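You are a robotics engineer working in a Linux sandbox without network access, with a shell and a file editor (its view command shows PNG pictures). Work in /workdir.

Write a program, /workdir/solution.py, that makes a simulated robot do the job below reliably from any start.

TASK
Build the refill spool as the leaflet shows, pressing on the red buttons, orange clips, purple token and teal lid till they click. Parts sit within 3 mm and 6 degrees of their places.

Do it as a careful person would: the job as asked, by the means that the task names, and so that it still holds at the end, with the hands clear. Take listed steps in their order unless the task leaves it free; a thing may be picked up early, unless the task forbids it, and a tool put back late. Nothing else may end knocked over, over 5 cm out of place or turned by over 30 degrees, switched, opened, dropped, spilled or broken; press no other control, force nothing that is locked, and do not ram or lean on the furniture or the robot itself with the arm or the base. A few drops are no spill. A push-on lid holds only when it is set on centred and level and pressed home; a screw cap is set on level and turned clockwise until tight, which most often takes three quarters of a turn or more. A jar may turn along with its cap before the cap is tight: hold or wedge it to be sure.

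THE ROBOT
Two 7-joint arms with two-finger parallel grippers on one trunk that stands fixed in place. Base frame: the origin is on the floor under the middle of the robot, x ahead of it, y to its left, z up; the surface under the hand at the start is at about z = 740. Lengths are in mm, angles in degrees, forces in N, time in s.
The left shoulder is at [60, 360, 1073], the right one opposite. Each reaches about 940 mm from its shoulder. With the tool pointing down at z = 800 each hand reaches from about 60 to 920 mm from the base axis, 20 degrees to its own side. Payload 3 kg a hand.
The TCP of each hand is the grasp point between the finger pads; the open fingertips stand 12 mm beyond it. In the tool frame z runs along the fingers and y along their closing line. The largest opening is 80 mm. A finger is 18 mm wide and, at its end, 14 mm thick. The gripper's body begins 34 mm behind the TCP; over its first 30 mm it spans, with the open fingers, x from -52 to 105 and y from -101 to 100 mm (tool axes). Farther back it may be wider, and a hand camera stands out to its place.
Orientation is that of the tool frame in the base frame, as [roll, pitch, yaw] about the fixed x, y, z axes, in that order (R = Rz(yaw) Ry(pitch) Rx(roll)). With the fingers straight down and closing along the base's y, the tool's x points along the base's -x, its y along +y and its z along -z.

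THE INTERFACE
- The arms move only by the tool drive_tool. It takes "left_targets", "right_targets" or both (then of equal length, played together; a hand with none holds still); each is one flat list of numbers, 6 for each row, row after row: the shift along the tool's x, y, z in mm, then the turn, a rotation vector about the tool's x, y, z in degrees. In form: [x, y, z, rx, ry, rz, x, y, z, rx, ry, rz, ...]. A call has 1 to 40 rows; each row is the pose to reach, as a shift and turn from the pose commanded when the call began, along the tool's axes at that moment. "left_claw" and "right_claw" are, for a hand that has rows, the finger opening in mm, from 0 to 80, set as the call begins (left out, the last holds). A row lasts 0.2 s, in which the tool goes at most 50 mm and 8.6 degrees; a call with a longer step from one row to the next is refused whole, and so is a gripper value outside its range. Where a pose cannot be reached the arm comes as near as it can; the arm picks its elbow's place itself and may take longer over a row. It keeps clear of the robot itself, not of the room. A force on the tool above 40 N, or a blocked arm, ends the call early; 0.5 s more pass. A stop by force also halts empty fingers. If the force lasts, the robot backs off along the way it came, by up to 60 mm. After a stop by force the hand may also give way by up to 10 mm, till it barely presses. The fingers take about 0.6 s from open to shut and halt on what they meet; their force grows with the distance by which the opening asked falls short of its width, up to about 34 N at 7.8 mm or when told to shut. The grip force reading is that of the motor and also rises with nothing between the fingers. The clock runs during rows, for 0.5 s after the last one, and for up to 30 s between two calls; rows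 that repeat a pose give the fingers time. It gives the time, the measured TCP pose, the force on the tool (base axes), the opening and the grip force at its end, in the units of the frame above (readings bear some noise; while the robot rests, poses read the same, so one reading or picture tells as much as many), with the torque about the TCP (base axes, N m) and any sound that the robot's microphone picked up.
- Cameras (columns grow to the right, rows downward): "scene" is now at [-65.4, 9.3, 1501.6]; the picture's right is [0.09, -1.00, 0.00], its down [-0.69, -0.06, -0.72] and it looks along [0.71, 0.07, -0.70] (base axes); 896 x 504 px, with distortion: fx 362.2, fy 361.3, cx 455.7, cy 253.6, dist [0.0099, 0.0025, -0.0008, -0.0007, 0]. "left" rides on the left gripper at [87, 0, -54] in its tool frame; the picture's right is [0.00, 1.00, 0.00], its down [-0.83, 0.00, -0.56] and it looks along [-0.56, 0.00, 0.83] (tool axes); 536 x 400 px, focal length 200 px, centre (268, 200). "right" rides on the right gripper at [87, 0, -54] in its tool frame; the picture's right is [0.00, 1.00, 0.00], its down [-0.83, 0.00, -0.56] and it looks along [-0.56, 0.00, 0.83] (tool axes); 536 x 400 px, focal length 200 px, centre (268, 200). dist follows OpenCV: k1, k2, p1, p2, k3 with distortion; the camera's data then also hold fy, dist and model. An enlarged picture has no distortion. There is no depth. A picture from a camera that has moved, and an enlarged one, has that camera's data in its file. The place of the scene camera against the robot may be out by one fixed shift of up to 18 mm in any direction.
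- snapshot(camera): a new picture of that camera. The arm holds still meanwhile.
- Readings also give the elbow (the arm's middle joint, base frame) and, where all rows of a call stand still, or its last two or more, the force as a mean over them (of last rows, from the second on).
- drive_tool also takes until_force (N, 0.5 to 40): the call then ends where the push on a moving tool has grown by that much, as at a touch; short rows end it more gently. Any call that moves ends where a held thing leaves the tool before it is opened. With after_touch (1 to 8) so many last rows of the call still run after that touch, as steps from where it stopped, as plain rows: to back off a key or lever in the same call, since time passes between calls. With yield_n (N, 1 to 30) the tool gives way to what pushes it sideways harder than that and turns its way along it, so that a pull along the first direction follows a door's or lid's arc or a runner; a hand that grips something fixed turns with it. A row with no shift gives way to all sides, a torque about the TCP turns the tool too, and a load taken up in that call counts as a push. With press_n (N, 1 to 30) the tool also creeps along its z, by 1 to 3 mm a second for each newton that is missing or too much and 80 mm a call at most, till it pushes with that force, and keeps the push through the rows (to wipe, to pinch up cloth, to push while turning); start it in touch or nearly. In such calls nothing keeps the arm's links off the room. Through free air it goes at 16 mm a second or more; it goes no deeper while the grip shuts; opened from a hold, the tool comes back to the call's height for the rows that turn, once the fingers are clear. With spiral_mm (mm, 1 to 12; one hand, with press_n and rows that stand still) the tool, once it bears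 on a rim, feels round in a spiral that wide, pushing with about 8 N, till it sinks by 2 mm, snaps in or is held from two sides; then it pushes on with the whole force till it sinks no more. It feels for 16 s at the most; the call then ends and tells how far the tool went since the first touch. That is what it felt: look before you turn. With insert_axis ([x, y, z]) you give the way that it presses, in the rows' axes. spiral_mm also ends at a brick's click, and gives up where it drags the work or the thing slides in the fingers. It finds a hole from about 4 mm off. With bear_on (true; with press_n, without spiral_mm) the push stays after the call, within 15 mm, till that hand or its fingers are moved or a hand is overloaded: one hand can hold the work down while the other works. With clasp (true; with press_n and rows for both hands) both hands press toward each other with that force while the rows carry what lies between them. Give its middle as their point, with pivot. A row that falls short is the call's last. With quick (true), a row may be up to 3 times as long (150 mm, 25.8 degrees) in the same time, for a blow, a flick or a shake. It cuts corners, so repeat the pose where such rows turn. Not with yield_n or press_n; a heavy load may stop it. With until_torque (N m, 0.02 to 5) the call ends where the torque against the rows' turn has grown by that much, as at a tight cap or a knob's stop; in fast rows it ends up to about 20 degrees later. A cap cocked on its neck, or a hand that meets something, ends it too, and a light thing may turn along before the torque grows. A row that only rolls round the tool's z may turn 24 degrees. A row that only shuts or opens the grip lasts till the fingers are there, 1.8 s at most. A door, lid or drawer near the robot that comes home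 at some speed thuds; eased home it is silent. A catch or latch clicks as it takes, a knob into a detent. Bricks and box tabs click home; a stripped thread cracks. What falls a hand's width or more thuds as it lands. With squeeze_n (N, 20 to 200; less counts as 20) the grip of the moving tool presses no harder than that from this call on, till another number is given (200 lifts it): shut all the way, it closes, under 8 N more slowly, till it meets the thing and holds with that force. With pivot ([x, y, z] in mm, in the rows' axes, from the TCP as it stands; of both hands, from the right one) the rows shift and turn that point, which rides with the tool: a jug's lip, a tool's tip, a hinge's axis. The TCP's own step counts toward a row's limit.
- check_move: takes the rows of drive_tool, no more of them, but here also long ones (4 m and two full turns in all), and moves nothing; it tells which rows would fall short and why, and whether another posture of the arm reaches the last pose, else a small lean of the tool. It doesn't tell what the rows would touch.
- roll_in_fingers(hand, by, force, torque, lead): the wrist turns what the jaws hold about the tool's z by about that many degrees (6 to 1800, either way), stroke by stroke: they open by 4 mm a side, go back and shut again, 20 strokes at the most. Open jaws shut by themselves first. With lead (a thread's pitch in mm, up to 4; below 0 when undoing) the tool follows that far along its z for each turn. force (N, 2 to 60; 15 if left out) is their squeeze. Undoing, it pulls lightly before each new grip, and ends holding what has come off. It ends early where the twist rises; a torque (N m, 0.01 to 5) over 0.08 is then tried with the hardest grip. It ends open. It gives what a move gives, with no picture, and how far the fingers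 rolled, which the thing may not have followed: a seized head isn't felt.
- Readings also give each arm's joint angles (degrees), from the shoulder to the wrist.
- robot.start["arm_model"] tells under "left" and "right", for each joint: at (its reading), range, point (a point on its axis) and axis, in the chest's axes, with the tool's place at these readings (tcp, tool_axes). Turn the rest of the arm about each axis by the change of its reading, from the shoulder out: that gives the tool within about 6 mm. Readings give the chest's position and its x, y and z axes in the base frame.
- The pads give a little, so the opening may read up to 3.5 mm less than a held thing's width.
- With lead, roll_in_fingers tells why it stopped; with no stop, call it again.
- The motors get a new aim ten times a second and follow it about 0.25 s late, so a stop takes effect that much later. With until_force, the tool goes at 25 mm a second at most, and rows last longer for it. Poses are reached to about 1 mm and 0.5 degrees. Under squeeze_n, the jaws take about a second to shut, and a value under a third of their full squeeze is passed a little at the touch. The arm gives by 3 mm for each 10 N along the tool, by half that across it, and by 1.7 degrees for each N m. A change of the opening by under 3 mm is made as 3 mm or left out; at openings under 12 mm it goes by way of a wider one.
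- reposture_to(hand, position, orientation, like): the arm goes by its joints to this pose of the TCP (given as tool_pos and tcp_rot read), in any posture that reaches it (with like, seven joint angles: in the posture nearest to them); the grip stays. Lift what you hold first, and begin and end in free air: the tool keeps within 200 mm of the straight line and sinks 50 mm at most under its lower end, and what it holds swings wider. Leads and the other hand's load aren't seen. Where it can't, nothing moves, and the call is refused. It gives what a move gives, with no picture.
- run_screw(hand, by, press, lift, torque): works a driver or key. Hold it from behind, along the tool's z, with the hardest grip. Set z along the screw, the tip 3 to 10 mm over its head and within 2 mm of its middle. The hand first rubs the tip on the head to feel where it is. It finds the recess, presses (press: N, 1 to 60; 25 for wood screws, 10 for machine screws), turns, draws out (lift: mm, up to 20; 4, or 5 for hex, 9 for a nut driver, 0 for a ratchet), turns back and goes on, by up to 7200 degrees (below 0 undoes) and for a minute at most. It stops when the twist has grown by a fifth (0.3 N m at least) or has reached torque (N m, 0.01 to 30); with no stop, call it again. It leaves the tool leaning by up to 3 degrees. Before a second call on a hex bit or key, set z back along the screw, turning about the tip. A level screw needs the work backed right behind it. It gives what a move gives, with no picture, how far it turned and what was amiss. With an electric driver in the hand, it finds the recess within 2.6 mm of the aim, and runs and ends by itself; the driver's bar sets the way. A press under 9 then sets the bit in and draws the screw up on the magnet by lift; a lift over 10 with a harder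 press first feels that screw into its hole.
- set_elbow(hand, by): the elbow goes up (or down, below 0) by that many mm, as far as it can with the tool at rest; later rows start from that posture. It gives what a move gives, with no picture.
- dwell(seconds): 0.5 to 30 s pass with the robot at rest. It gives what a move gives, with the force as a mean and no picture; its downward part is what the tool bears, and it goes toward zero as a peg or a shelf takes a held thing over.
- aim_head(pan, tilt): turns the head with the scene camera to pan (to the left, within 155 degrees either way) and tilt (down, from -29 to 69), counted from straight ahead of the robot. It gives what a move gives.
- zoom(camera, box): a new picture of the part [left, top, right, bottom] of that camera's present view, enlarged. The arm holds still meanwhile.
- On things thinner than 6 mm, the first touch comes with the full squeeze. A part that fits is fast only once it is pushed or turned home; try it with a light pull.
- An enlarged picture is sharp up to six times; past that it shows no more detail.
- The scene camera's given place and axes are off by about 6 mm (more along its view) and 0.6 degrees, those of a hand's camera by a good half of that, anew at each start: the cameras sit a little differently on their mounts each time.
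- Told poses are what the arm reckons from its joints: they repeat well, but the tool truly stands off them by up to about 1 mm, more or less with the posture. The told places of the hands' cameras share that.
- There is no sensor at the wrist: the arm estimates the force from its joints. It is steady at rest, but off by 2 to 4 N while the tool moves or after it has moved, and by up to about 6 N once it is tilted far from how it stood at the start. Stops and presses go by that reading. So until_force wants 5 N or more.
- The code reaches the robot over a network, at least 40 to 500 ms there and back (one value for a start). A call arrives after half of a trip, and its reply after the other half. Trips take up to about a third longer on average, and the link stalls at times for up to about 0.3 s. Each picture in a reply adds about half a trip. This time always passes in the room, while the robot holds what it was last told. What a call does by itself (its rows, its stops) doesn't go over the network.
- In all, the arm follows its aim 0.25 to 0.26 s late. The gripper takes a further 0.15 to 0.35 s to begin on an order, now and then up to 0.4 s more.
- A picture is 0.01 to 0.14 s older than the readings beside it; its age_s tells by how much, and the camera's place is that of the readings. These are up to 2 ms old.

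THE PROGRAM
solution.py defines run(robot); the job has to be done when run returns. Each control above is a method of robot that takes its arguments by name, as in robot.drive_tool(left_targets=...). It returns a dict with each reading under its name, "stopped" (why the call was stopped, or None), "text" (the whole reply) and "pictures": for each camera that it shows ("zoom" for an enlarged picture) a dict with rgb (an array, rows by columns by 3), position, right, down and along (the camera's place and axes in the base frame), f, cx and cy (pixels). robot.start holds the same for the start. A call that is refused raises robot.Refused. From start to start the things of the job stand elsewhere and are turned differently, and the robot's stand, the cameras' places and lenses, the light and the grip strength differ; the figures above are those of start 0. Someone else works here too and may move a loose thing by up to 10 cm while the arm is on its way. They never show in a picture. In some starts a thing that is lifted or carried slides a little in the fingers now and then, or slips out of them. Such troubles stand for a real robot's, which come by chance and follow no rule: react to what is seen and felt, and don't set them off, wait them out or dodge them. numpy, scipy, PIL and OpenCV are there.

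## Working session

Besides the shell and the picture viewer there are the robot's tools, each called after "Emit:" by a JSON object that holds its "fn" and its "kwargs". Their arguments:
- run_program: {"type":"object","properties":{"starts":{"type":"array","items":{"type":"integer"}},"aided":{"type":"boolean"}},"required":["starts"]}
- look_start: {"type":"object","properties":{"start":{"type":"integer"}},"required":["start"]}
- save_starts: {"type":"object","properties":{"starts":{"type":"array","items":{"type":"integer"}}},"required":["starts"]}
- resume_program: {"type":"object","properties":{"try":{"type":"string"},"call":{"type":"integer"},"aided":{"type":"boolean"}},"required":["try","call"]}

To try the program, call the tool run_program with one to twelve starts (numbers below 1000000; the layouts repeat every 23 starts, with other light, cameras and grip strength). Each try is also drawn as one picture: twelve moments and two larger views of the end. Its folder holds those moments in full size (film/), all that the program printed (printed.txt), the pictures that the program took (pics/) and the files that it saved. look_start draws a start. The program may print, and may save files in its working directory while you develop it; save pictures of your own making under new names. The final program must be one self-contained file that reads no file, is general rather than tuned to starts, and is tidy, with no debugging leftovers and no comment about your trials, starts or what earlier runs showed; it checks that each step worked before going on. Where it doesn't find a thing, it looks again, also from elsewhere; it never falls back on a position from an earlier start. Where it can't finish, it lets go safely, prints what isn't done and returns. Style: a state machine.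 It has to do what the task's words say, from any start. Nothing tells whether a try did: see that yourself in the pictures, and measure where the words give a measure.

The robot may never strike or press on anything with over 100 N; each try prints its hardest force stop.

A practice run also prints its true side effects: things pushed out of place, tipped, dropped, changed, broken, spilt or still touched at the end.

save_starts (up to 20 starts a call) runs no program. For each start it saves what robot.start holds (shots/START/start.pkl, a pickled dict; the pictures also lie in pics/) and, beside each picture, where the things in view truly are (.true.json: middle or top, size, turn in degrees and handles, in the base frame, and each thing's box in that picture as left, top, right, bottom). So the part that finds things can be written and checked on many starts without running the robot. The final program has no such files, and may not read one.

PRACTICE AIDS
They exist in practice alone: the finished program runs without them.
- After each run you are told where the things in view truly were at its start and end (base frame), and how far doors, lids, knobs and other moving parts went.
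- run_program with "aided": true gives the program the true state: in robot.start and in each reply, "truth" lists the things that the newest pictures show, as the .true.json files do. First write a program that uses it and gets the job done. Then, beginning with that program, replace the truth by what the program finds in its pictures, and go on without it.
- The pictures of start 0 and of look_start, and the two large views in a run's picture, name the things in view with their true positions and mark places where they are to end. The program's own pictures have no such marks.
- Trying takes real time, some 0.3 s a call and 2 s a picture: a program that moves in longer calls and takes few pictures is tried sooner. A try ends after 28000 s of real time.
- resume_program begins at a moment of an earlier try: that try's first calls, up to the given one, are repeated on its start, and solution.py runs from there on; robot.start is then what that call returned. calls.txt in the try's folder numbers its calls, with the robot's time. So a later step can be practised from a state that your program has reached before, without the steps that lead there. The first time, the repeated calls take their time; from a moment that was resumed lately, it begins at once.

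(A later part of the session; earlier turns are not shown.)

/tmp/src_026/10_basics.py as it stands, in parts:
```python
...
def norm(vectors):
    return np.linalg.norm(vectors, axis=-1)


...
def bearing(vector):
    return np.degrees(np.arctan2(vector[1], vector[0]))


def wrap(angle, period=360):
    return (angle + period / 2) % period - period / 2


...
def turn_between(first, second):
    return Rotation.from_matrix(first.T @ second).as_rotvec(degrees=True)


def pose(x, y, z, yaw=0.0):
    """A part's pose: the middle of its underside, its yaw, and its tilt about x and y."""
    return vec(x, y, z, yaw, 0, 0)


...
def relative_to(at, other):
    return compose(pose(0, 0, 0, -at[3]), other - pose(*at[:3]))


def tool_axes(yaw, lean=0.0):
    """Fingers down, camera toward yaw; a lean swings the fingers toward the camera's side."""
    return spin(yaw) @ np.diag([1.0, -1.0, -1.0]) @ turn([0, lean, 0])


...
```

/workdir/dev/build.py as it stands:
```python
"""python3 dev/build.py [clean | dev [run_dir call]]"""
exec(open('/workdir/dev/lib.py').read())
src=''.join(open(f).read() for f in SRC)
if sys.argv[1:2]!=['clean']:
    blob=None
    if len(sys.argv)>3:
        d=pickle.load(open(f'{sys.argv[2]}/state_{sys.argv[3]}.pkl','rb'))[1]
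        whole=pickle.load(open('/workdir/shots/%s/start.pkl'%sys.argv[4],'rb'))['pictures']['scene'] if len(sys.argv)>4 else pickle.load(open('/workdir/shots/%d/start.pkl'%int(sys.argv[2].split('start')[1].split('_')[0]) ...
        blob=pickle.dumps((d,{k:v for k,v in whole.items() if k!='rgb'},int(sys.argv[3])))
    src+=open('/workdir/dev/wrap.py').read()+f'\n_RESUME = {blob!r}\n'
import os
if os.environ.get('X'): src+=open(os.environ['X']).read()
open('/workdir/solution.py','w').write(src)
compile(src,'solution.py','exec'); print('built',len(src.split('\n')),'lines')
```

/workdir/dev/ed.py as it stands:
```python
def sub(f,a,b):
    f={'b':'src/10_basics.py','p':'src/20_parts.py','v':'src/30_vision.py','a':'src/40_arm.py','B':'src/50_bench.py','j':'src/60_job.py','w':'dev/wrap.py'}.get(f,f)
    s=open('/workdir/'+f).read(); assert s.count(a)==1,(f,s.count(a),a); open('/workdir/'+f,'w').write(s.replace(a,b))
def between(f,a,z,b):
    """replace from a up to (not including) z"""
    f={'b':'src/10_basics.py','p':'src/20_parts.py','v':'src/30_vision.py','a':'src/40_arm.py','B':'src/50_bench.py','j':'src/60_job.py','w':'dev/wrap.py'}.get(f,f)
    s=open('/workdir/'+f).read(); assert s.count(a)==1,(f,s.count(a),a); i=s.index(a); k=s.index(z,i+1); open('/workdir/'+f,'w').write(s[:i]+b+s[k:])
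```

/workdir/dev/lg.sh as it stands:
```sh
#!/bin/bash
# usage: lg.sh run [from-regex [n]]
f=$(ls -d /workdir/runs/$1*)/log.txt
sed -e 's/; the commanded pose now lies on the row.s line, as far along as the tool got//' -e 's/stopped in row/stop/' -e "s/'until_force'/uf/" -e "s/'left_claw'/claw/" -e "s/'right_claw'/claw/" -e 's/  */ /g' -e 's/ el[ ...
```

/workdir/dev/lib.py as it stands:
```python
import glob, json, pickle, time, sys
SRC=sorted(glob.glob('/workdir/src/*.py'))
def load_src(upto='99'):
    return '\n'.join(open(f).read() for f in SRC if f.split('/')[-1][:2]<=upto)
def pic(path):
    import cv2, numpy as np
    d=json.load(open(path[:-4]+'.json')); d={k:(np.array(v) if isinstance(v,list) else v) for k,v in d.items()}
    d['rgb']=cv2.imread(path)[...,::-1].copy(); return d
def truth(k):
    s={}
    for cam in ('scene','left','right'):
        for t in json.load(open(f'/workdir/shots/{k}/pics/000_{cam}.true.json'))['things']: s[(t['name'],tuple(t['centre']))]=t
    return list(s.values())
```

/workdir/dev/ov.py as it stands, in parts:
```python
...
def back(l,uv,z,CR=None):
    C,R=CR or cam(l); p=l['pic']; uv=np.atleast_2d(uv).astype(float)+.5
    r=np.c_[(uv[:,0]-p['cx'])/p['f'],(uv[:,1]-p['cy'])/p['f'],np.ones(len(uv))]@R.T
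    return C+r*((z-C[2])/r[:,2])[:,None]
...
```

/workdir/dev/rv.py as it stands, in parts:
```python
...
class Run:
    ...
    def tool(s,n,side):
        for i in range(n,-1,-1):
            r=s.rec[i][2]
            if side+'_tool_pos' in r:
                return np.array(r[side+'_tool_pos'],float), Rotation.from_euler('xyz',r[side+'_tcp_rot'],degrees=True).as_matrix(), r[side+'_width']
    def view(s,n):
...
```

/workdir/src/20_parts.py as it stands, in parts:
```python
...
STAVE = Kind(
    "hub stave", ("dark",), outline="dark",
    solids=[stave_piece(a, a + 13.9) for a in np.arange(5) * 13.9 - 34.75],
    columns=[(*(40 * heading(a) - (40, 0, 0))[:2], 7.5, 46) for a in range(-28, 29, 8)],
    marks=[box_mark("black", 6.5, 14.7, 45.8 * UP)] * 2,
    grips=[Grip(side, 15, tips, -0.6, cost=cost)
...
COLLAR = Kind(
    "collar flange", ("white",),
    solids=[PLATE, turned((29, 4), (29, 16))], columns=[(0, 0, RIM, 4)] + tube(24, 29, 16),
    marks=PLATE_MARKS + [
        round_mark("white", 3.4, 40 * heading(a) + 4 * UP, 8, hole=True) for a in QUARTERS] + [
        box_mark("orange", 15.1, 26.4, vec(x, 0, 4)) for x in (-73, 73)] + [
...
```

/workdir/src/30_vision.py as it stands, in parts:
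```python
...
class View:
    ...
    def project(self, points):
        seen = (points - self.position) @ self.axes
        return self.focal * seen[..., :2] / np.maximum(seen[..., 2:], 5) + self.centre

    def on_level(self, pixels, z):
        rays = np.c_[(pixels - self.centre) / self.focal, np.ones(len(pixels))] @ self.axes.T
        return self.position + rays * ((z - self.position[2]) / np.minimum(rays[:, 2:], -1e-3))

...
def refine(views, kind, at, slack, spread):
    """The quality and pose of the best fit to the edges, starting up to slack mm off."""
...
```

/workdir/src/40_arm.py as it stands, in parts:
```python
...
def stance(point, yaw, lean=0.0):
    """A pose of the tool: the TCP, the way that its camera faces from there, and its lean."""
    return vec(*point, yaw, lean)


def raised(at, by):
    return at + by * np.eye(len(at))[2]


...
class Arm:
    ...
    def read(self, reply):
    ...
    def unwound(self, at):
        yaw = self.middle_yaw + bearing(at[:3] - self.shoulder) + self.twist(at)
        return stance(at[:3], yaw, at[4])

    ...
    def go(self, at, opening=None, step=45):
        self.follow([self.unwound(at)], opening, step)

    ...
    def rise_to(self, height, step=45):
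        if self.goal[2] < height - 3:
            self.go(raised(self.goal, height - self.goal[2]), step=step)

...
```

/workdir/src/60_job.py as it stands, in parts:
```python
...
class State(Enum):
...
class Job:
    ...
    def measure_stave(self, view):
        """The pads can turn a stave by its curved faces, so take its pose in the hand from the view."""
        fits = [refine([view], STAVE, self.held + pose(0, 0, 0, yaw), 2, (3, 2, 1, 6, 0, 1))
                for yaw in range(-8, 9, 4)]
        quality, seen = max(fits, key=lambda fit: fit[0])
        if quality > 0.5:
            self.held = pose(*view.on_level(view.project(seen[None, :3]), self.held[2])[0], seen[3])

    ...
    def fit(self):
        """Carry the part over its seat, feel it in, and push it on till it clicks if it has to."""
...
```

```bash
cd /workdir && python3 - <<'E'
exec(open('dev/ed.py').read())
between('a','    def rise_to(self','    def park','''    def rise_to(self, height):
        if self.goal[2] < height - 3:
            self.go(raised(self.goal, height - self.goal[2]))

    def travel(self, at, height, opening=None):
        """Go up to the height, across, and down; the hand turns well short of the table's back."""
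        over = raised(at, max(0, height - at[2]))
        self.rise_to(height)
        if abs(self.unwound(at)[3] - self.goal[3]) + abs(at[4] - self.goal[4]) > 20:
            for end in (self.goal, over):
                outward = (end[:3] - self.shoulder) * (1, 1, 0)
                if norm(outward) > 790:
                    self.go(stance(end[:3] - outward * (1 - 770 / norm(outward)), end[3]))
        self.go(over, opening)
        if at[2] < height:
            self.go(at)

''')
E
W=190 dev/lg.sh 029_start95 "== pick #125" 62; echo; W=190 dev/lg.sh 029_start96 "== fit #190" 42
```

```text
== pick #125 t249 hub stave
 #126 t256 l n23 {claw: 31.0} [716.8 349.4 889.3] yaw36.4 F [-0.9 0.4 0.1] w 31.6 
 #127 t257 l n4 [716.9 349.6 850.6] yaw36.5 F [ 0.5 0. -0.6] w 31.6 
 locate: hub stave q0.79 [715.24 346.88 740.2 304.9 ] d [-2.33 -2.15 0. -1.29] 
 #129 t259 l n4 [714.2 347.2 810.3] yaw34.9 F [-0.6 0.7 -0.3] w 31.6 
 refine: hub stave q0.83 [715.37 346.47 740.2 304.47 0. 0. ] d [ 0.12 -0.4 0. -0.43 0. 0. ] 
 #131 t262 l n9 {uf: 8} [715.1 347.4 775.8] yaw34.9 F [ 0.2 0.3 -0.2] w 31.6 
 #132 t263 l n1 {claw: 0.0} [715.1 347.4 775.9] yaw34.9 F [ 0. 0.3 -0.2] w 15.5 
 refine: hub stave q0.78 [ 1.18 -0.41 -35.33 -91.39 0. -0.51] d [ 1.36 0.19 0.37 6.61 0. -0.51] 
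 refine: hub stave q0.78 [ 1.18 -0.41 -35.33 -91.39 0. -0.51] d [ 1.37 0.19 0.37 2.61 0. -0.51] 
 refine: hub stave q0.78 [ 1.18 -0.41 -35.33 -91.39 0. -0.51] d [ 1.36 0.19 0.37 -1.39 0. -0.51] 
 refine: hub stave q0.79 [ 1.18 -0.41 -35.33 -91.38 0. -0.51] d [ 1.36 0.19 0.37 -5.38 0. -0.51] 
 refine: hub stave q0.78 [ 1.19 -0.42 -35.32 -91.37 0. -0.49] d [ 1.37 0.18 0.38 -9.37 0. -0.49] 
 measure_stave: [ 0.83 -0.42 -35.7 -91.38] 
 refine: hub stave q0.78 [ 1.18 -0.41 -35.33 -91.38 0. -0.51] d [ 0.36 0. 0.37 -0. 0. -0.51] 
== fit #133 t263 hub stave
 route: lift [15. 23. 58. 62. 62. 34. 61. 77. 80.] len 283 of 283 
 #134 t266 l n4 [714.9 347. 790.5] yaw34.9 F [-0.7 0.9 -0.6] w 15.5 
 #135 t270 l n20 [759.7 68.1 855.6] yaw124.1 F [-0.6 0.1 -0.3] w 15.5 
 stayed: q0.78
 stayed: q0.64
 locate: spool q0.97 [726.26 47.82 740.2 -57.11] d [0.32 0.45 0. 0.02] 
 #138 t273 l n4 [760.2 68.6 855.9] yaw124.0 F [-0.5 0. -0.2] w 15.4 
 #139 t274 l n4 [760.1 68.6 842.4] yaw124.5 F [-0.8 0.1 0. ] w 15.4 
 #140 t277 l n33 {uf: 10} [760.4 68.3 838.1] yaw124.5 F [-0.1 0.6 0.1] w 15.4 stop 7 (left hand): FORCE
 #141 t278 l n31 {uf: 10} [760.6 68.6 838.1] yaw124.5 F [-1.3 0.6 1.2] w 15.4 stop 4 (left hand): FORCE
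 #142 t280 l n4 [760. 68.5 843. ] yaw124.5 F [-0.6 -0.3 -0.4] w 15.4 
 #143 t282 l n4 [760.9 68.7 841.9] yaw124.5 F [-0.2 0.4 0.2] w 15.4 
 #144 t284 l n33 {uf: 10} [761.4 68.6 838.2] yaw124.5 F [-0.5 -0.9 0.6] w 15.4 stop 6 (left hand): FORCE
 #145 t285 l n31 {uf: 10} [761.8 68.4 838.2] yaw124.5 F [-0.6 -0.4 0.2] w 15.4 stop 5 (left hand): FORCE
 #146 t287 l n4 [760.9 69. 842.9] yaw124.5 F [ 0.1 -0.2 -1.4] w 15.4 
 #147 t289 l n4 [759.9 70. 841.6] yaw124.5 F [-0.5 0. -1.2] w 15.4 
 #148 t291 l n33 {uf: 10} [760.6 69.4 837.8] yaw124.5 F [-0.4 0.6 1. ] w 15.4 stop 6 (left hand): FORCE
 #149 t292 l n31 {uf: 10} [760.6 69.4 837.8] yaw124.5 F [-1.2 0.8 0.1] w 15.4 stop 5 (left hand): FORCE
 #150 t294 l n4 [759.7 70.1 843.4] yaw124.5 F [-1.1 -0.6 -1. ] w 15.4 
 #151 t296 l n4 [759.1 68.6 841.9] yaw124.5 F [-0.7 -0.3 0.2] w 15.4 
 #152 t303 l n33 {uf: 10} [759.2 68.3 779.8] yaw124.5 F [-0.1 0.8 4.4] w 15.5 
 #153 t304 l n1 {claw: 25.0} [759.1 68.4 776.5] yaw124.0 F [-1. 1.1 0.3] w 25.5 
 #154 t306 l n5 [758.8 68.6 817.2] yaw124.0 F [ 0.3 -0.5 -0.8] w 25.5 
 fit: proud -0.1 
== check #154 t306 hub stave
 #155 t308 l n5 {claw: 80.0} [760.4 69.8 864.9] yaw124.4 F [-1. -0.6 0.4] w 79.6 
 locate: spool q1.00 [726.91 48.18 740.2 -57.01] d [0.65 0.36 0. 0.1 ] 
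 refine: hub stave q0.82 [760.33 69.95 744.2 33.03 0. 0. ] d [-0.13 -0.01 0. 0.03 0. 0. ] 
== survey #157 t308 hub stave
 #158 t310 l n4 [760.1 69.8 889.5] yaw124.4 F [-0.6 -0.5 -0.1] w 79.6 
 #159 t314 l n17 [ 379.7 549.9 1000.1] yaw-180.0 F [-0.2 0.1 0. ] w 79.6 
 #160 t316 l n0 {'hand': 'left', 'position': [380.0, 550.0, 1000.0], 'orientation': [180, 0, 180], 'like': [-12, -27, -20, 156, -12, 50, -22]} [380.1 550.1 999.8] yaw-180.0 F [-0.4 0.7 -0.3]
 locate: spool q0.98 [726.67 48.23 740.2 -57.04] d [-0.24 0.05 0. -0.03] 
== plan #162 t316 
 plan: State.PICK hub stave [668.04 224.27 740.2 268.5 ] left grip(-90,-1,0) w15 lean 0+0 -> [748.69 14.64 744.2 -57.01] seat=True cost 4.9 
== pick #162 t316 hub stave
 #163 t320 l n13 {claw: 31.0} [668.1 224.2 891. ] yaw178.8 F [ 0. -0.4 -0.2] w 31.0 
 #164 t322 l n4 [668.1 225. 851.7] yaw178.3 F [-0.1 0.3 0.4] w 31.0 
 locate: hub stave q0.93 [666.92 222.9 740.2 269.52] d [-1.12 -1.37 0. 1.03] 
 #166 t324 l n4 [667.3 223.7 810.7] yaw179.3 F [-0.1 0.4 -0.2] w 31.0 
 refine: hub stave q0.83 [667.57 222.77 740.2 270.08 0. 0. ] d [ 0.65 -0.13 0. 0.55 0. 0. ] 
 #168 t327 l n9 {uf: 8} [666.8 223.4 776.5] yaw179.3 F [-0.7 -1.1 0.6] w 31.0 
 #169 t328 l n1 {claw: 0.0} [666.9 223.5 776.5] yaw179.3 F [-0.9 -0.9 0.4] w 15.6 
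 refine: hub stave q0.82 [ 0.95 -0.42 -35.27 87.44 0. 0.16] d [ 0.98 -1.02 1.03 5.44 0. 0.16] 
 refine: hub stave q0.82 [ 0.95 -0.43 -35.28 87.46 0. 0.15] d [ 0.98 -1.03 1.02 1.46 0. 0.15] 
 refine: hub stave q0.82 [ 0.95 -0.43 -35.28 87.46 0. 0.15] d [ 0.97 -1.03 1.02 -2.54 0. 0.15] 

== fit #190 t333 hub stave
 route: lift [15. 15. 15. 22. 45. 65. 77. 77. 80.] len 203 of 183 
 #191 t335 l n4 [647.2 184.9 792. ] yaw20.5 F [ 1.1 0.2 -1.4] w 15.5 
 #192 t339 l n16 [764.6 45.2 857.4] yaw112.1 F [ 0.7 0.3 -1.1] w 15.4 
 stayed: q0.75
 stayed: q0.55
 locate: spool q0.95 [727.76 31.04 740.4 -69.43] d [0.43 0.14 0. 0.09] 
 #195 t341 l n4 [765.6 45.2 857.2] yaw112.1 F [ 0.9 0.2 -0.9] w 15.4 
 #196 t342 l n4 [764.8 45.8 842.7] yaw112.6 F [ 2.1 1. -0.2] w 15.4 
 #197 t344 l n33 {uf: 10} [765.8 45. 838.9] yaw112.6 F [2.2 0.5 0.3] w 15.4 stop 7 (left hand): FORCE
 #198 t346 l n31 {uf: 10} [765.6 44.8 838.9] yaw112.5 F [ 2.7 -0.1 0. ] w 15.4 stop 5 (left hand): FORCE
 #199 t347 l n4 [765.6 45.8 843.7] yaw112.5 F [ 2.1 0.5 -1.6] w 15.4 
 #200 t348 l n4 [765.5 45.8 843.7] yaw112.5 F [ 2.1 0.6 -1.5] w 15.4 
 #201 t350 l n33 {uf: 10} [766.7 44.8 839.1] yaw112.6 F [ 1.7 0.6 -1. ] w 15.4 stop 7 (left hand): FORCE
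 #202 t352 l n31 {uf: 10} [766.9 45. 839.1] yaw112.5 F [ 1.8 0.4 -0.8] w 15.4 stop 5 (left hand): FORCE
 #203 t353 l n4 [765.9 44.8 843.3] yaw112.5 F [ 2. -0.2 -2. ] w 15.4 
 #204 t355 l n4 [765.1 46.8 842.6] yaw112.5 F [ 1.8 0.3 -1.6] w 15.4 
 #205 t357 l n33 {uf: 10} [765.6 46.5 838.8] yaw112.6 F [ 1.5 1.1 -0.5] w 15.4 stop 7 (left hand): FORCE
 #206 t358 l n31 {uf: 10} [765.5 46.1 838.8] yaw112.6 F [ 1.5 1.2 -0.5] w 15.4 stop 5 (left hand): FORCE
 #207 t360 l n4 [765.5 46.3 843.8] yaw112.6 F [ 1.4 1.5 -0.8] w 15.4 
 #208 t361 l n4 [763.9 45.4 843.4] yaw112.6 F [ 1.6 1.6 -0.8] w 15.4 
 #209 t368 l n33 {uf: 10} [763.9 45.7 781.1] yaw112.5 F [0.7 2.1 4.3] w 15.4 
 #210 t370 l n1 {claw: 25.0} [763.8 45.9 781.1] yaw112.5 F [ 1.5 1.4 -0.3] w 25.4 
 #211 t371 l n5 [763.6 45.8 817.8] yaw112.5 F [ 1.9 0.7 -1.1] w 25.4 
 fit: proud -0.1 
== check #211 t371 hub stave
 #212 t373 l n5 {claw: 80.0} [765.4 44.7 865.4] yaw112.5 F [ 1.4 -1.7 -1.5] w 79.5 
 locate: spool q0.99 [728.1 31.47 740.4 -68.83] d [0.34 0.43 0. 0.6 ] 
 refine: hub stave q0.70 [765.41 46.46 744.4 21.87 0. 0. ] d [0.01 0.54 0. 0.7 0. 0. ] 
== survey #214 t373 hub stave
 #215 t375 l n4 [765.2 44.7 890.3] yaw112.5 F [ 1.4 0. -0.4] w 79.5 
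 #216 t379 l n18 [380.2 550.6 999.5] yaw179.8 F [ 2.1 1. -0.1] w 79.5 
 #217 t380 l n0 {'hand': 'left', 'position': [380.0, 550.0, 1000.0], 'orientation': [180, 0, 180], 'like': [-12, -27, -20, 156, -12, 50, -22]} [380.1 550. 999.5] yaw179.8 F [ 2.8 1.6 -0.2] w
 locate: spool q0.96 [727.63 31.23 740.4 -69.11] d [-0.47 -0.24 0. -0.28] 
== plan #219 t380 
 plan: State.PICK refill coil [860.24 293.39 740.4 2.92] left grip(120,-54,-31) w30 lean 0+0 -> [728.1 31.47 744.4 21.17] seat=True cost 3.1 
== pick #219 t380 refill coil
 #220 t385 l n16 [670.7 61.5 909.7] yaw153.9 F [ 1.2 0.9 -0.9] w 79.5 
 locate: spool q0.99 [728.02 32.21 740.4 -68.85] d [-0.08 0.74 0. -0.02] 
 #222 t387 l n9 {claw: 46.5} [808.1 261.2 927.6] yaw123.3 F [ 3.9 0.8 -0.7] w 46.5 
 locate: refill coil q0.60 [858.96 293.48 740.4 3.27] d [-1.28 0.09 0. 0.35] 
 #224 t389 l n6 [806.6 258.7 807.6] yaw123.4 F [ 1.8 1.6 -0.8] w 46.5 
```

```bash
cd /workdir && cat > dev/t_stave.py <<'E'
exec(open('/workdir/dev/rv.py').read())
import sys
rows=[]
for d in sorted(sum([glob.glob(f'/workdir/runs/{p}_*') for p in sys.argv[1:]],[])):
    if not os.path.exists(d+'/log.txt'): continue
    L=open(d+'/log.txt').read().split('\n'); R=None
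    for i,l in enumerate(L):
        if not (l.startswith('== fit') and 'stave' in l): continue
        j=next(k for k in range(i+1,len(L)) if L[k].startswith('=='))
        if not L[j].startswith('== check'): continue
        k=next(k for k in range(j+1,len(L)) if L[k].startswith('=='))
        m=[x for x in L[j:k] if 'refine: hub stave' in x]
        if not m: continue
        at=np.array(re.findall(r'\[([^\]]*)\]',m[0])[0].split(),float)
        calls=[int(re.match(r'\s+#(\d+)',x).group(1)) for x in L[i:j] if 'until_force' in x]
        R=R or Run(d)
        side='left' if 'left_targets' in R.rec[calls[-1]][1] else 'right'
        p,ax,w=R.tool(calls[-1],side); yaw=bearing(ax[:,1])+90
        rel=relative_to(pose(*p,yaw),at)
        g=[x for x in L[i-2:i] if 'refine: hub stave' in x]
        seen,dd=[np.array(x.split(),float) for x in re.findall(r'\[([^\]]*)\]',g[-1])[:2]] if g else (np.zeros(6),np.zeros(6))
        tilt=turn_between(tool_axes(yaw),ax)
        rows.append((d[-11:],side,len(calls),wrap(rel[3]),rel[0],rel[1],*(seen-dd)[[0,1,3]],w,wrap(at[3]),tilt[0]))
for s in (1,-1):
    r=[x for x in rows if np.sign(x[3])==s]
    for x in r: print(x[0],x[1][0],x[2],'true yaw %.1f x %.2f y %.2f | held x %.2f y %.2f yaw %.1f | w %.1f seat %.0f tilt %.2f'%x[3:])
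    a=np.array([x[3:9] for x in r]); print('mean',a.mean(0),'sd',a.std(0),'diff',(a[:,1:3]-a[:,3:5]).mean(0),(a[:,1:3]-a[:,3:5]).std(0))
E
python3 dev/t_stave.py 027 028 029
```

```text
027_start69 l 2 true yaw 86.9 x 2.50 y -0.35 | held x 0.32 y 0.60 yaw 90.0 | w 15.5 seat -159 tilt -0.20
027_start69 l 1 true yaw 88.4 x -0.29 y -0.64 | held x 0.50 y 0.60 yaw 90.0 | w 15.5 seat -69 tilt -0.30
027_start69 l 1 true yaw 87.2 x 1.84 y 0.91 | held x -0.54 y 0.60 yaw 90.0 | w 15.5 seat 110 tilt -0.20
027_start70 l 1 true yaw 89.1 x 0.13 y 1.20 | held x 0.41 y 0.60 yaw 90.0 | w 15.8 seat -151 tilt -0.40
027_start70 l 1 true yaw 89.5 x 1.34 y 1.32 | held x -0.31 y 0.60 yaw 90.0 | w 15.8 seat -61 tilt -0.20
027_start70 l 1 true yaw 89.7 x -0.07 y 0.37 | held x 0.59 y 0.60 yaw 90.0 | w 15.8 seat 119 tilt 0.00
027_start71 l 2 true yaw 87.3 x 1.39 y -0.14 | held x -0.33 y 0.60 yaw 90.0 | w 15.7 seat -155 tilt -0.30
027_start71 l 1 true yaw 86.7 x 2.41 y 0.46 | held x 0.02 y 0.60 yaw 90.0 | w 15.7 seat 114 tilt -0.30
027_start71 l 1 true yaw 87.9 x 0.13 y 0.85 | held x -0.19 y 0.60 yaw 90.0 | w 15.7 seat -66 tilt -0.20
027_start72 l 1 true yaw 91.9 x 0.22 y 0.77 | held x -0.38 y 0.60 yaw 90.0 | w 15.8 seat -144 tilt -0.10
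027_start72 l 1 true yaw 90.4 x -0.11 y 1.55 | held x -0.05 y 0.60 yaw 90.0 | w 15.8 seat 124 tilt 0.10
027_start72 l 1 true yaw 89.2 x 1.02 y -0.10 | held x 0.23 y 0.60 yaw 90.0 | w 15.8 seat -56 tilt -0.30
027_start73 l 1 true yaw 89.7 x -0.07 y 1.15 | held x 0.30 y 0.60 yaw 90.0 | w 15.8 seat -160 tilt -0.20
027_start73 l 1 true yaw 89.9 x 1.46 y 0.89 | held x 0.15 y 0.60 yaw 90.0 | w 15.8 seat -69 tilt -0.30
027_start73 l 1 true yaw 91.0 x -1.07 y 0.12 | held x 0.15 y 0.60 yaw 90.0 | w 15.8 seat 111 tilt -0.20
027_start74 l 1 true yaw 90.3 x 1.16 y 0.70 | held x 0.19 y 0.60 yaw 90.0 | w 15.7 seat -98 tilt 0.10
027_start74 l 1 true yaw 88.6 x 0.72 y 1.83 | held x 0.69 y 0.60 yaw 90.0 | w 15.7 seat 170 tilt -0.30
027_start75 l 1 true yaw 88.0 x 1.31 y -0.21 | held x 0.30 y 0.60 yaw 90.0 | w 15.5 seat -153 tilt -0.30
027_start75 l 1 true yaw 87.8 x 1.81 y 0.55 | held x -0.01 y 0.60 yaw 90.0 | w 15.5 seat 117 tilt -0.20
027_start75 l 1 true yaw 88.0 x 0.60 y 0.22 | held x -0.22 y 0.60 yaw 90.0 | w 15.5 seat -63 tilt -0.20
027_start77 l 2 true yaw 88.1 x 2.03 y -0.19 | held x 0.56 y 0.60 yaw 90.0 | w 15.6 seat -157 tilt -0.10
027_start77 l 1 true yaw 90.1 x -0.40 y 0.32 | held x 0.06 y 0.60 yaw 90.0 | w 15.6 seat -65 tilt -0.20
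027_start77 l 1 true yaw 88.5 x 1.39 y 1.39 | held x -0.12 y 0.60 yaw 90.0 | w 15.6 seat 114 tilt -0.20
027_start78 l 1 true yaw 89.5 x 0.06 y 0.69 | held x 0.69 y 0.60 yaw 90.0 | w 15.8 seat -162 tilt -0.20
027_start78 l 5 true yaw 89.7 x 0.57 y 2.13 | held x -0.08 y 0.60 yaw 90.0 | w 15.8 seat -71 tilt -0.20
027_start78 l 1 true yaw 87.8 x 1.31 y -0.10 | held x 0.59 y 0.60 yaw 90.0 | w 15.6 seat 106 tilt -0.30
027_start79 l 1 true yaw 89.7 x 0.73 y 0.80 | held x 0.04 y 0.60 yaw 90.0 | w 15.6 seat -151 tilt -0.10
027_start79 l 1 true yaw 89.1 x 0.79 y 0.21 | held x -0.12 y 0.60 yaw 90.0 | w 15.6 seat -62 tilt -0.10
027_start79 l 1 true yaw 88.9 x 0.34 y 1.83 | held x 0.03 y 0.60 yaw 90.0 | w 15.6 seat 118 tilt -0.20
027_start80 l 1 true yaw 88.9 x 1.73 y 0.41 | held x 0.27 y 0.60 yaw 90.0 | w 15.5 seat -173 tilt -0.30
027_start80 l 1 true yaw 89.3 x 0.18 y 0.16 | held x 0.01 y 0.60 yaw 90.0 | w 15.5 seat -83 tilt -0.30
027_start80 l 1 true yaw 88.1 x 1.54 y 1.64 | held x 0.29 y 0.60 yaw 90.0 | w 15.5 seat 96 tilt -0.10
028_start56 l 1 true yaw 88.8 x 0.90 y 0.97 | held x 0.13 y 0.60 yaw 90.0 | w 15.6 seat -153 tilt -0.00
028_start56 l 1 true yaw 90.1 x 1.06 y 0.99 | held x -0.07 y 0.60 yaw 90.0 | w 15.6 seat -62 tilt -0.30
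028_start56 l 1 true yaw 88.1 x 0.66 y 0.48 | held x 0.34 y 0.60 yaw 90.0 | w 15.6 seat 116 tilt -0.30
028_start57 l 1 true yaw 88.6 x 0.54 y 0.85 | held x 0.19 y 0.60 yaw 90.0 | w 15.6 seat -115 tilt 0.00
028_start57 l 2 true yaw 87.8 x 0.10 y 0.02 | held x 0.57 y 0.60 yaw 90.0 | w 15.6 seat 154 tilt -0.40
028_start74 l 1 true yaw 90.6 x 1.25 y 1.01 | held x 0.06 y 0.60 yaw 90.0 | w 15.7 seat -97 tilt -0.00
028_start74 l 1 true yaw 90.8 x 0.09 y 1.76 | held x -0.17 y 0.60 yaw 90.0 | w 15.7 seat 174 tilt -0.50
028_start74 l 1 true yaw 90.3 x -0.61 y 1.63 | held x -0.05 y 0.60 yaw 90.0 | w 15.7 seat 86 tilt -0.30
028_start76 l 1 true yaw 88.2 x 0.00 y 1.45 | held x 0.05 y 0.60 yaw 90.0 | w 15.5 seat -157 tilt -0.10
028_start76 l 1 true yaw 88.5 x 0.36 y 0.04 | held x -0.14 y 0.60 yaw 90.0 | w 15.5 seat 113 tilt -0.20
028_start76 l 2 true yaw 89.5 x 0.89 y 1.31 | held x 0.01 y 0.60 yaw 90.0 | w 15.5 seat -66 tilt -0.10
028_start78 l 1 true yaw 89.6 x -0.30 y 0.68 | held x 0.64 y 0.60 yaw 90.0 | w 15.8 seat -163 tilt -0.10
028_start78 l 1 true yaw 89.6 x 1.05 y 2.04 | held x 0.54 y 0.60 yaw 90.0 | w 15.8 seat -72 tilt -0.30
028_start78 l 1 true yaw 89.5 x 0.40 y -0.18 | held x 0.22 y 0.60 yaw 90.0 | w 15.8 seat 107 tilt -0.20
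028_start92 l 1 true yaw 90.0 x 0.95 y 0.39 | held x -0.15 y 0.60 yaw 90.0 | w 15.7 seat -155 tilt -0.20
028_start92 l 1 true yaw 88.4 x 1.12 y 1.90 | held x 0.01 y 0.60 yaw 90.0 | w 15.7 seat 113 tilt -0.10
028_start92 l 1 true yaw 89.8 x 0.28 y -0.41 | held x -0.55 y 0.60 yaw 90.0 | w 15.7 seat -66 tilt -0.30
028_start93 l 1 true yaw 87.5 x 1.63 y -0.09 | held x -0.04 y 0.60 yaw 90.0 | w 15.6 seat -153 tilt -0.20
028_start93 l 1 true yaw 88.1 x -0.20 y 0.44 | held x -0.44 y 0.60 yaw 90.0 | w 15.6 seat -65 tilt -0.10
028_start93 l 1 true yaw 86.8 x 2.04 y 0.76 | held x 0.37 y 0.60 yaw 90.0 | w 15.6 seat 114 tilt -0.40
028_start94 l 1 true yaw 90.2 x 0.67 y 1.05 | held x 0.07 y 0.60 yaw 90.0 | w 15.7 seat -153 tilt -0.20
028_start94 l 1 true yaw 89.4 x 0.98 y -0.28 | held x 0.39 y 0.60 yaw 90.0 | w 15.7 seat -64 tilt -0.10
028_start94 l 1 true yaw 90.5 x -0.88 y 0.91 | held x 0.01 y 0.60 yaw 90.0 | w 15.7 seat 117 tilt -0.30
028_start95 l 6 true yaw 86.4 x 1.70 y -0.98 | held x 0.18 y 0.60 yaw 90.0 | w 15.5 seat -150 tilt -0.30
028_start95 l 1 true yaw 87.3 x 2.07 y 1.10 | held x -0.19 y 0.60 yaw 90.0 | w 15.6 seat 119 tilt -0.20
028_start96 l 2 true yaw 87.7 x 1.96 y -0.62 | held x 0.03 y 0.60 yaw 90.0 | w 15.5 seat -162 tilt -0.40
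028_start96 l 1 true yaw 88.6 x -0.28 y -0.30 | held x -0.59 y 0.60 yaw 90.0 | w 15.6 seat -72 tilt -0.20
028_start96 l 3 true yaw 86.5 x 2.42 y 0.43 | held x 0.37 y 0.60 yaw 90.0 | w 15.5 seat 105 tilt -0.50
028_start97 l 2 true yaw 88.5 x 0.81 y 1.44 | held x 0.37 y 0.60 yaw 90.0 | w 15.6 seat -100 tilt -0.10
028_start97 l 1 true yaw 88.6 x -0.08 y 0.57 | held x 0.19 y 0.60 yaw 90.0 | w 15.6 seat 170 tilt -0.10
028_start98 l 1 true yaw 90.2 x 0.79 y 1.12 | held x -0.22 y 0.60 yaw 90.0 | w 15.6 seat -149 tilt -0.10
028_start98 l 1 true yaw 89.2 x 0.00 y 1.49 | held x 0.15 y 0.60 yaw 90.0 | w 15.6 seat 120 tilt -0.20
028_start98 l 1 true yaw 90.2 x 0.81 y 0.35 | held x -0.75 y 0.60 yaw 90.0 | w 15.6 seat -59 tilt -0.10
029_start76 l 1 true yaw 88.1 x 0.60 y 1.18 | held x 0.49 y 1.36 yaw 90.2 | w 15.5 seat -157 tilt -0.30
029_start76 l 1 true yaw 88.3 x 1.07 y -0.16 | held x 1.07 y 1.48 yaw 89.9 | w 15.5 seat 114 tilt -0.50
029_start76 l 1 true yaw 89.3 x 1.41 y 1.09 | held x 1.11 y 1.37 yaw 89.8 | w 15.5 seat -65 tilt -0.30
029_start95 l 1 true yaw 87.6 x 1.35 y -0.88 | held x 0.05 y -0.75 yaw 87.9 | w 15.6 seat -147 tilt -0.20
029_start95 l 1 true yaw 86.7 x 2.49 y 0.98 | held x 0.33 y -0.91 yaw 86.9 | w 15.5 seat 123 tilt -0.20
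029_start95 l 1 true yaw 86.7 x 0.16 y 0.71 | held x -0.01 y -0.44 yaw 87.5 | w 15.5 seat -57 tilt -0.20
029_start96 l 1 true yaw 88.4 x 1.17 y -0.50 | held x 0.06 y -0.45 yaw 88.6 | w 15.6 seat -159 tilt -0.30
029_start96 l 1 true yaw 87.4 x 2.46 y 1.28 | held x 0.51 y -0.45 yaw 88.3 | w 15.5 seat 110 tilt -0.20
029_start96 l 1 true yaw 88.0 x 0.36 y 0.10 | held x -0.03 y 0.01 yaw 88.5 | w 15.6 seat -70 tilt -0.10
mean [88.78  0.82  0.63  0.12  0.54 89.83] sd [1.2  0.84 0.73 0.35 0.36 0.59] diff [0.7  0.09] [0.87 0.78]
027_start69 l 1 true yaw -90.6 x 0.67 y -1.88 | held x -0.57 y -0.60 yaw -90.0 | w 15.5 seat 22 tilt 0.20
027_start70 l 1 true yaw -87.8 x 0.59 y 0.44 | held x 0.18 y -0.60 yaw -90.0 | w 15.5 seat 32 tilt 0.40
027_start71 l 1 true yaw -90.5 x -0.15 y -1.42 | held x -0.25 y -0.60 yaw -90.0 | w 15.7 seat 25 tilt -0.10
027_start72 l 1 true yaw -91.3 x 1.35 y -0.05 | held x -0.63 y -0.60 yaw -90.0 | w 15.6 seat 33 tilt 0.20
027_start73 l 1 true yaw -90.1 x -0.13 y 0.03 | held x 0.27 y -0.60 yaw -90.0 | w 15.5 seat 20 tilt 0.30
027_start74 l 2 true yaw -86.5 x 2.28 y 0.42 | held x -0.27 y -0.60 yaw -90.0 | w 15.4 seat -4 tilt 0.40
027_start74 l 1 true yaw -87.2 x 2.06 y -0.42 | held x -0.02 y -0.60 yaw -90.0 | w 15.7 seat 86 tilt 0.20
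027_start75 l 1 true yaw -90.1 x 0.33 y -1.35 | held x 0.15 y -0.60 yaw -90.0 | w 15.5 seat 28 tilt 0.30
027_start77 l 1 true yaw -89.7 x 0.83 y -1.17 | held x -0.17 y -0.60 yaw -90.0 | w 15.6 seat 26 tilt 0.00
027_start78 l 1 true yaw -89.4 x -0.27 y -0.34 | held x -0.01 y -0.60 yaw -90.0 | w 15.6 seat 19 tilt -0.00
027_start79 l 1 true yaw -87.9 x 1.94 y -0.03 | held x -0.20 y -0.60 yaw -90.0 | w 15.4 seat 31 tilt -0.10
027_start80 l 1 true yaw -89.9 x 1.23 y -1.01 | held x 0.28 y -0.60 yaw -90.0 | w 14.9 seat 8 tilt 0.00
028_start56 l 1 true yaw -87.5 x 1.31 y 0.09 | held x 0.23 y -0.60 yaw -90.0 | w 15.6 seat 31 tilt 0.40
028_start57 l 5 true yaw -89.1 x 0.00 y -1.19 | held x -0.08 y -0.60 yaw -90.0 | w 15.6 seat -23 tilt -0.10
028_start57 l 1 true yaw -88.8 x 0.80 y -0.46 | held x -0.55 y -0.60 yaw -90.0 | w 15.4 seat 67 tilt 0.10
028_start74 l 1 true yaw -86.8 x 1.85 y 0.99 | held x -0.23 y -0.60 yaw -90.0 | w 15.7 seat -4 tilt 0.30
028_start76 l 1 true yaw -87.6 x 0.97 y -0.07 | held x -0.19 y -0.60 yaw -90.0 | w 15.5 seat 27 tilt 0.10
028_start78 l 1 true yaw -89.8 x -0.56 y 0.01 | held x -0.08 y -0.60 yaw -90.0 | w 15.6 seat 18 tilt 0.20
028_start92 l 1 true yaw -89.9 x 1.44 y -0.73 | held x -0.14 y -0.60 yaw -90.0 | w 15.6 seat 24 tilt 0.00
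028_start93 l 1 true yaw -90.2 x 0.62 y -1.35 | held x 0.43 y -0.60 yaw -90.0 | w 15.6 seat 27 tilt 0.00
028_start94 l 1 true yaw -88.9 x 2.22 y -0.39 | held x -0.55 y -0.60 yaw -90.0 | w 15.1 seat 29 tilt 0.10
028_start95 l 2 true yaw -88.5 x 1.45 y -1.54 | held x 1.13 y -0.60 yaw -90.0 | w 15.4 seat 33 tilt 0.40
028_start95 l 1 true yaw -91.3 x 0.68 y -0.48 | held x -0.26 y -0.60 yaw -90.0 | w 15.5 seat -60 tilt 0.20
028_start96 l 7 true yaw -89.5 x 0.92 y -1.63 | held x -0.09 y -0.60 yaw -90.0 | w 15.5 seat 20 tilt 0.00
028_start97 l 2 true yaw -89.0 x 0.12 y -0.53 | held x -0.12 y -0.60 yaw -90.0 | w 15.6 seat -8 tilt 0.00
028_start97 l 1 true yaw -89.8 x 0.59 y 0.16 | held x -0.02 y -0.60 yaw -90.0 | w 15.6 seat 81 tilt 0.10
028_start98 l 1 true yaw -88.5 x 1.97 y 0.13 | held x 0.22 y -0.60 yaw -90.0 | w 15.6 seat 32 tilt 0.10
029_start76 l 1 true yaw -83.0 x 2.44 y 0.45 | held x 0.52 y -1.19 yaw -87.8 | w 14.9 seat 26 tilt -0.00
029_start95 l 7 true yaw -91.5 x 0.72 y -1.87 | held x 0.82 y -0.41 yaw -91.4 | w 15.5 seat 33 tilt -0.00
029_start96 l 7 true yaw -90.6 x 0.12 y -1.69 | held x -0.40 y -0.02 yaw -91.8 | w 15.4 seat 22 tilt 0.10
mean [-89.05   0.95  -0.56  -0.02  -0.59 -90.03] sd [1.73 0.82 0.78 0.39 0.15 0.58] diff [0.97 0.03] [0.89 0.85]
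```

```bash
cd /workdir && python3 - <<'E'
exec(open('dev/ed.py').read())
between('j','    def measure_stave','    def check_hold','''    def measure_stave(self, view):
        """A stave can sit anywhere along its curve between the pads; take that from the view."""
        fits = [refine([view], STAVE, self.held + pose(0, 0, 0, yaw), 2, (3, 2, 1, 6, 0, 1))
                for yaw in range(-8, 9, 4)]
        quality, seen = max(fits, key=lambda fit: fit[0])
        if quality > 0.5:
            self.held[0] = view.on_level(view.project(seen[None, :3]), self.held[2])[0, 0]
            self.held[3] = seen[3]

''')
E
ls shots; cat > dev/x_stop.py <<'E'

# experiment: stop once the collar is on
_plan = Job.plan
def _short_plan(job):
    if any(p.kind is COLLAR for p in job.bench.fitted): return State.DONE
    return _plan(job)
Job.plan = _short_plan
E
ls runs/029_start96 | grep state_2[56]; X=dev/x_stop.py python3 dev/build.py dev runs/029_start96 259 $(ls shots | grep -x 4)
```

```text
0
1
10
11
2
3
4
5
6
7
8
9
state_259.pkl
state_263.pkl
state_266.pkl
state_269.pkl
built 2018 lines
```

Emit:
{"fn": "resume_program", "kwargs": {"try": "029_start96", "call": 259, "aided": true}}

```text
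start 96: the program ran to its end; ended at 488 s after 28 calls; force stops 0; side effects: none; picture: runs/030_start96/film.png
truly, at the start (base frame, mm): post flange middle [794.0, 88.0, 771.0], turned -99.0 degrees; hub stave middle [646.0, 186.0, 763.0], turned -69.0 degrees; hub stave middle [625.0, 258.0, 763.0], turned -75.0 degrees; hub stave middle [653.0, 336.0, 763.0], turned -103.0 degrees; hub stave middle [674.0, 477.0, 763.0], turned -115.0 degrees; refill coil middle [859.0, 292.0, 762.0], turned -87.0 degrees; collar flange middle [782.0, -138.0, 748.0], turned -102.0 degrees; drier sleeve middle [758.0, 440.0, 771.0], turned -126.0 degrees; silica gel cartridge middle [868.0, 522.0, 766.0], turned -94.0 degrees; lock button middle [631.0, 65.0, 746.0], turned -85.0 degrees; lock button middle [643.0, 2.0, 746.0], turned -83.0 degrees; lock button middle [649.0, -141.0, 746.0], turned -66.0 degrees; lock button middle [605.0, -59.0, 746.0], turned -78.0 degrees; vented lid middle [796.0, -343.0, 746.0], turned -60.0 degrees; strand clip middle [705.0, -275.0, 746.0], turned -113.0 degrees; strand clip middle [661.0, -299.0, 746.0], turned -60.0 degrees
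truly, at the end (base frame, mm): post flange middle [728.0, 31.0, 771.0], turned -69.0 degrees; hub stave middle [762.0, 44.0, 767.0], turned 21.0 degrees; hub stave middle [741.0, -3.0, 767.0], turned -70.0 degrees; hub stave middle [714.0, 66.0, 767.0], turned 111.0 degrees; hub stave middle [693.0, 18.0, 767.0], turned -159.0 degrees; refill coil middle [728.0, 31.0, 766.0], turned -69.0 degrees; collar flange middle [728.0, 32.0, 798.0], turned -69.0 degrees; drier sleeve middle [758.0, 440.0, 771.0], turned -126.0 degrees; silica gel cartridge middle [868.0, 522.0, 766.0], turned -94.0 degrees; lock button middle [595.0, 61.0, 746.0], turned -85.0 degrees; lock button middle [590.0, 0.0, 746.0], turned -83.0 degrees; lock button middle [649.0, -141.0, 746.0], turned -66.0 degrees; lock button middle [605.0, -59.0, 746.0], turned -78.0 degrees; vented lid middle [796.0, -343.0, 746.0], turned -60.0 degrees; strand clip middle [705.0, -275.0, 746.0], turned -113.0 degrees; strand clip middle [661.0, -299.0, 746.0], turned -60.0 degrees
fitted 6 of 16
```

```bash
cd /workdir && W=200 dev/lg.sh 030_start96 . 16; X=dev/x_stop.py python3 dev/build.py dev runs/029_start95 231 3
```

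```text
== survey #259 t0 
 #260 t450 r n5 [ 795.3 -179.7 890.3] yaw2.1 F [-1.6 -1.8 1. ] w 67.7 
 #261 t454 r n0 {'hand': 'right', 'position': [380.0, -550.0, 1000.0], 'orientation': [180, 0, 180], 'like': [-12, -27, -20, 156, -12, 50, -22]} [ 379.8 -550. 999.2] yaw180.0 F [-0.1 -0.2 1.1] w 67.7 
 locate: spool q0.71 [729.13 31.34 740.4 -69.05] d [ 0.58 -0.59 0. -0.16] 
== plan #263 t454 
 plan: State.PICK collar flange [ 799.59 -179.99 740.4 257.05] right grip(315,0,0) w58 lean 0+0 -> [728.55 31.93 790.4 -68.89] seat=True cost 3.8 
== pick #263 t454 collar flange
 #264 t459 r n17 [672.1 -1.1 910.3] yaw-149.8 F [-0.4 -0.7 0. ] w 67.7 
 locate: spool q0.70 [727.42 31.1 740.4 -68.55] d [-1.13 -0.83 0. 0.34] 
 #266 t461 r n8 {claw: 74.0} [ 799.3 -180.1 907.5] yaw-148.1 F [0.5 0.3 1.1] w 73.7 
 locate: collar flange q0.98 [ 800.14 -180.18 740.4 257.57] d [ 0.54 -0.18 0. 0.53] 
 #268 t463 r n6 [ 799.6 -180. 780.4] yaw-147.6 F [ 0.2 -0.3 1.2] w 73.7 
 refine: collar flange q0.91 [ 799.97 -180.33 740.4 257.62 0. 0. ] d [-0.16 -0.15 0. 0.05 0. 0. ] 
 #270 t465 r n6 {uf: 8} [ 800. -180.2 758.6] yaw-147.6 F [ 0.5 -0.2 1.5] w 73.7 
 #271 t467 r n1 {claw: 0.0} [ 799.8 -180.4 758.3] yaw-147.6 F [-0.6 -0.1 1.4] w 56.9 
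 refine: collar flange q0.87 [ -0.22 -0.13 -17.96 45.2 0. 0.26] d [ 0.18 -0.13 -0.06 0.03 0. 0.26] 
built 2018 lines
```

Emit:
{"fn": "resume_program", "kwargs": {"try": "029_start95", "call": 231, "aided": true}}

```text
start 95: the program ran to its end; ended at 491 s after 27 calls; force stops 0; side effects: none; picture: runs/031_start95/film.png
truly, at the start (base frame, mm): post flange middle [793.0, 67.0, 771.0], turned -86.0 degrees; hub stave middle [666.0, 225.0, 763.0], turned -91.0 degrees; hub stave middle [713.0, 349.0, 763.0], turned -54.0 degrees; hub stave middle [602.0, 372.0, 763.0], turned -101.0 degrees; hub stave middle [678.0, 439.0, 763.0], turned -104.0 degrees; refill coil middle [849.0, 291.0, 762.0], turned -85.0 degrees; collar flange middle [819.0, -141.0, 748.0], turned -88.0 degrees; drier sleeve middle [802.0, 517.0, 771.0], turned -68.0 degrees; silica gel cartridge middle [892.0, 490.0, 766.0], turned -100.0 degrees; lock button middle [600.0, 136.0, 746.0], turned -82.0 degrees; lock button middle [590.0, -28.0, 746.0], turned -92.0 degrees; lock button middle [677.0, -163.0, 746.0], turned -116.0 degrees; lock button middle [623.0, -45.0, 746.0], turned -61.0 degrees; vented lid middle [923.0, -296.0, 746.0], turned -88.0 degrees; strand clip middle [701.0, -270.0, 746.0], turned -99.0 degrees; strand clip middle [658.0, -287.0, 746.0], turned -82.0 degrees
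truly, at the end (base frame, mm): post flange middle [726.0, 47.0, 771.0], turned -57.0 degrees; hub stave middle [747.0, 17.0, 767.0], turned -57.0 degrees; hub stave middle [758.0, 67.0, 767.0], turned 33.0 degrees; hub stave middle [706.0, 78.0, 767.0], turned 124.0 degrees; hub stave middle [696.0, 27.0, 767.0], turned -146.0 degrees; refill coil middle [726.0, 47.0, 766.0], turned -56.0 degrees; collar flange middle [725.0, 48.0, 798.0], turned -57.0 degrees; drier sleeve middle [802.0, 517.0, 771.0], turned -68.0 degrees; silica gel cartridge middle [892.0, 490.0, 766.0], turned -100.0 degrees; lock button middle [600.0, 136.0, 746.0], turned -82.0 degrees; lock button middle [590.0, -28.0, 746.0], turned -92.0 degrees; lock button middle [677.0, -163.0, 746.0], turned -116.0 degrees; lock button middle [623.0, -45.0, 746.0], turned -61.0 degrees; vented lid middle [923.0, -296.0, 746.0], turned -88.0 degrees; strand clip middle [701.0, -270.0, 746.0], turned -99.0 degrees; strand clip middle [658.0, -287.0, 746.0], turned -82.0 degrees
fitted 6 of 16
```

```bash
cd /workdir && python3 dev/build.py dev && cp -r src /tmp/src_032 && cat dev/chk.py | head -50
```

```text
built 2011 lines
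import sys,re,glob,numpy as np
for d in sys.argv[1:]:
  for f in sorted(glob.glob(f'/workdir/runs/{d}*/log.txt')):
    st=''; out=[]
    for l in open(f):
        if l.startswith('=='): st=l.split()[1]
        m=re.match(r'\s+refine: (.*) q([\d.]+) \[(.*)\] d \[(.*)\]',l)
        if m and st=='check':
            dd=np.array(m.group(4).split(),float); n=m.group(1).split()[-1][:4]
            out.append(f" | {n} {float(m.group(2))*100:.0f} {np.hypot(dd[0],dd[1]):.1f}"+(f",{dd[3]:.1f}" if n in('stav','coil','flan','clip') else ''))
    print(f.split('/')[-2][4:],''.join(out))
```

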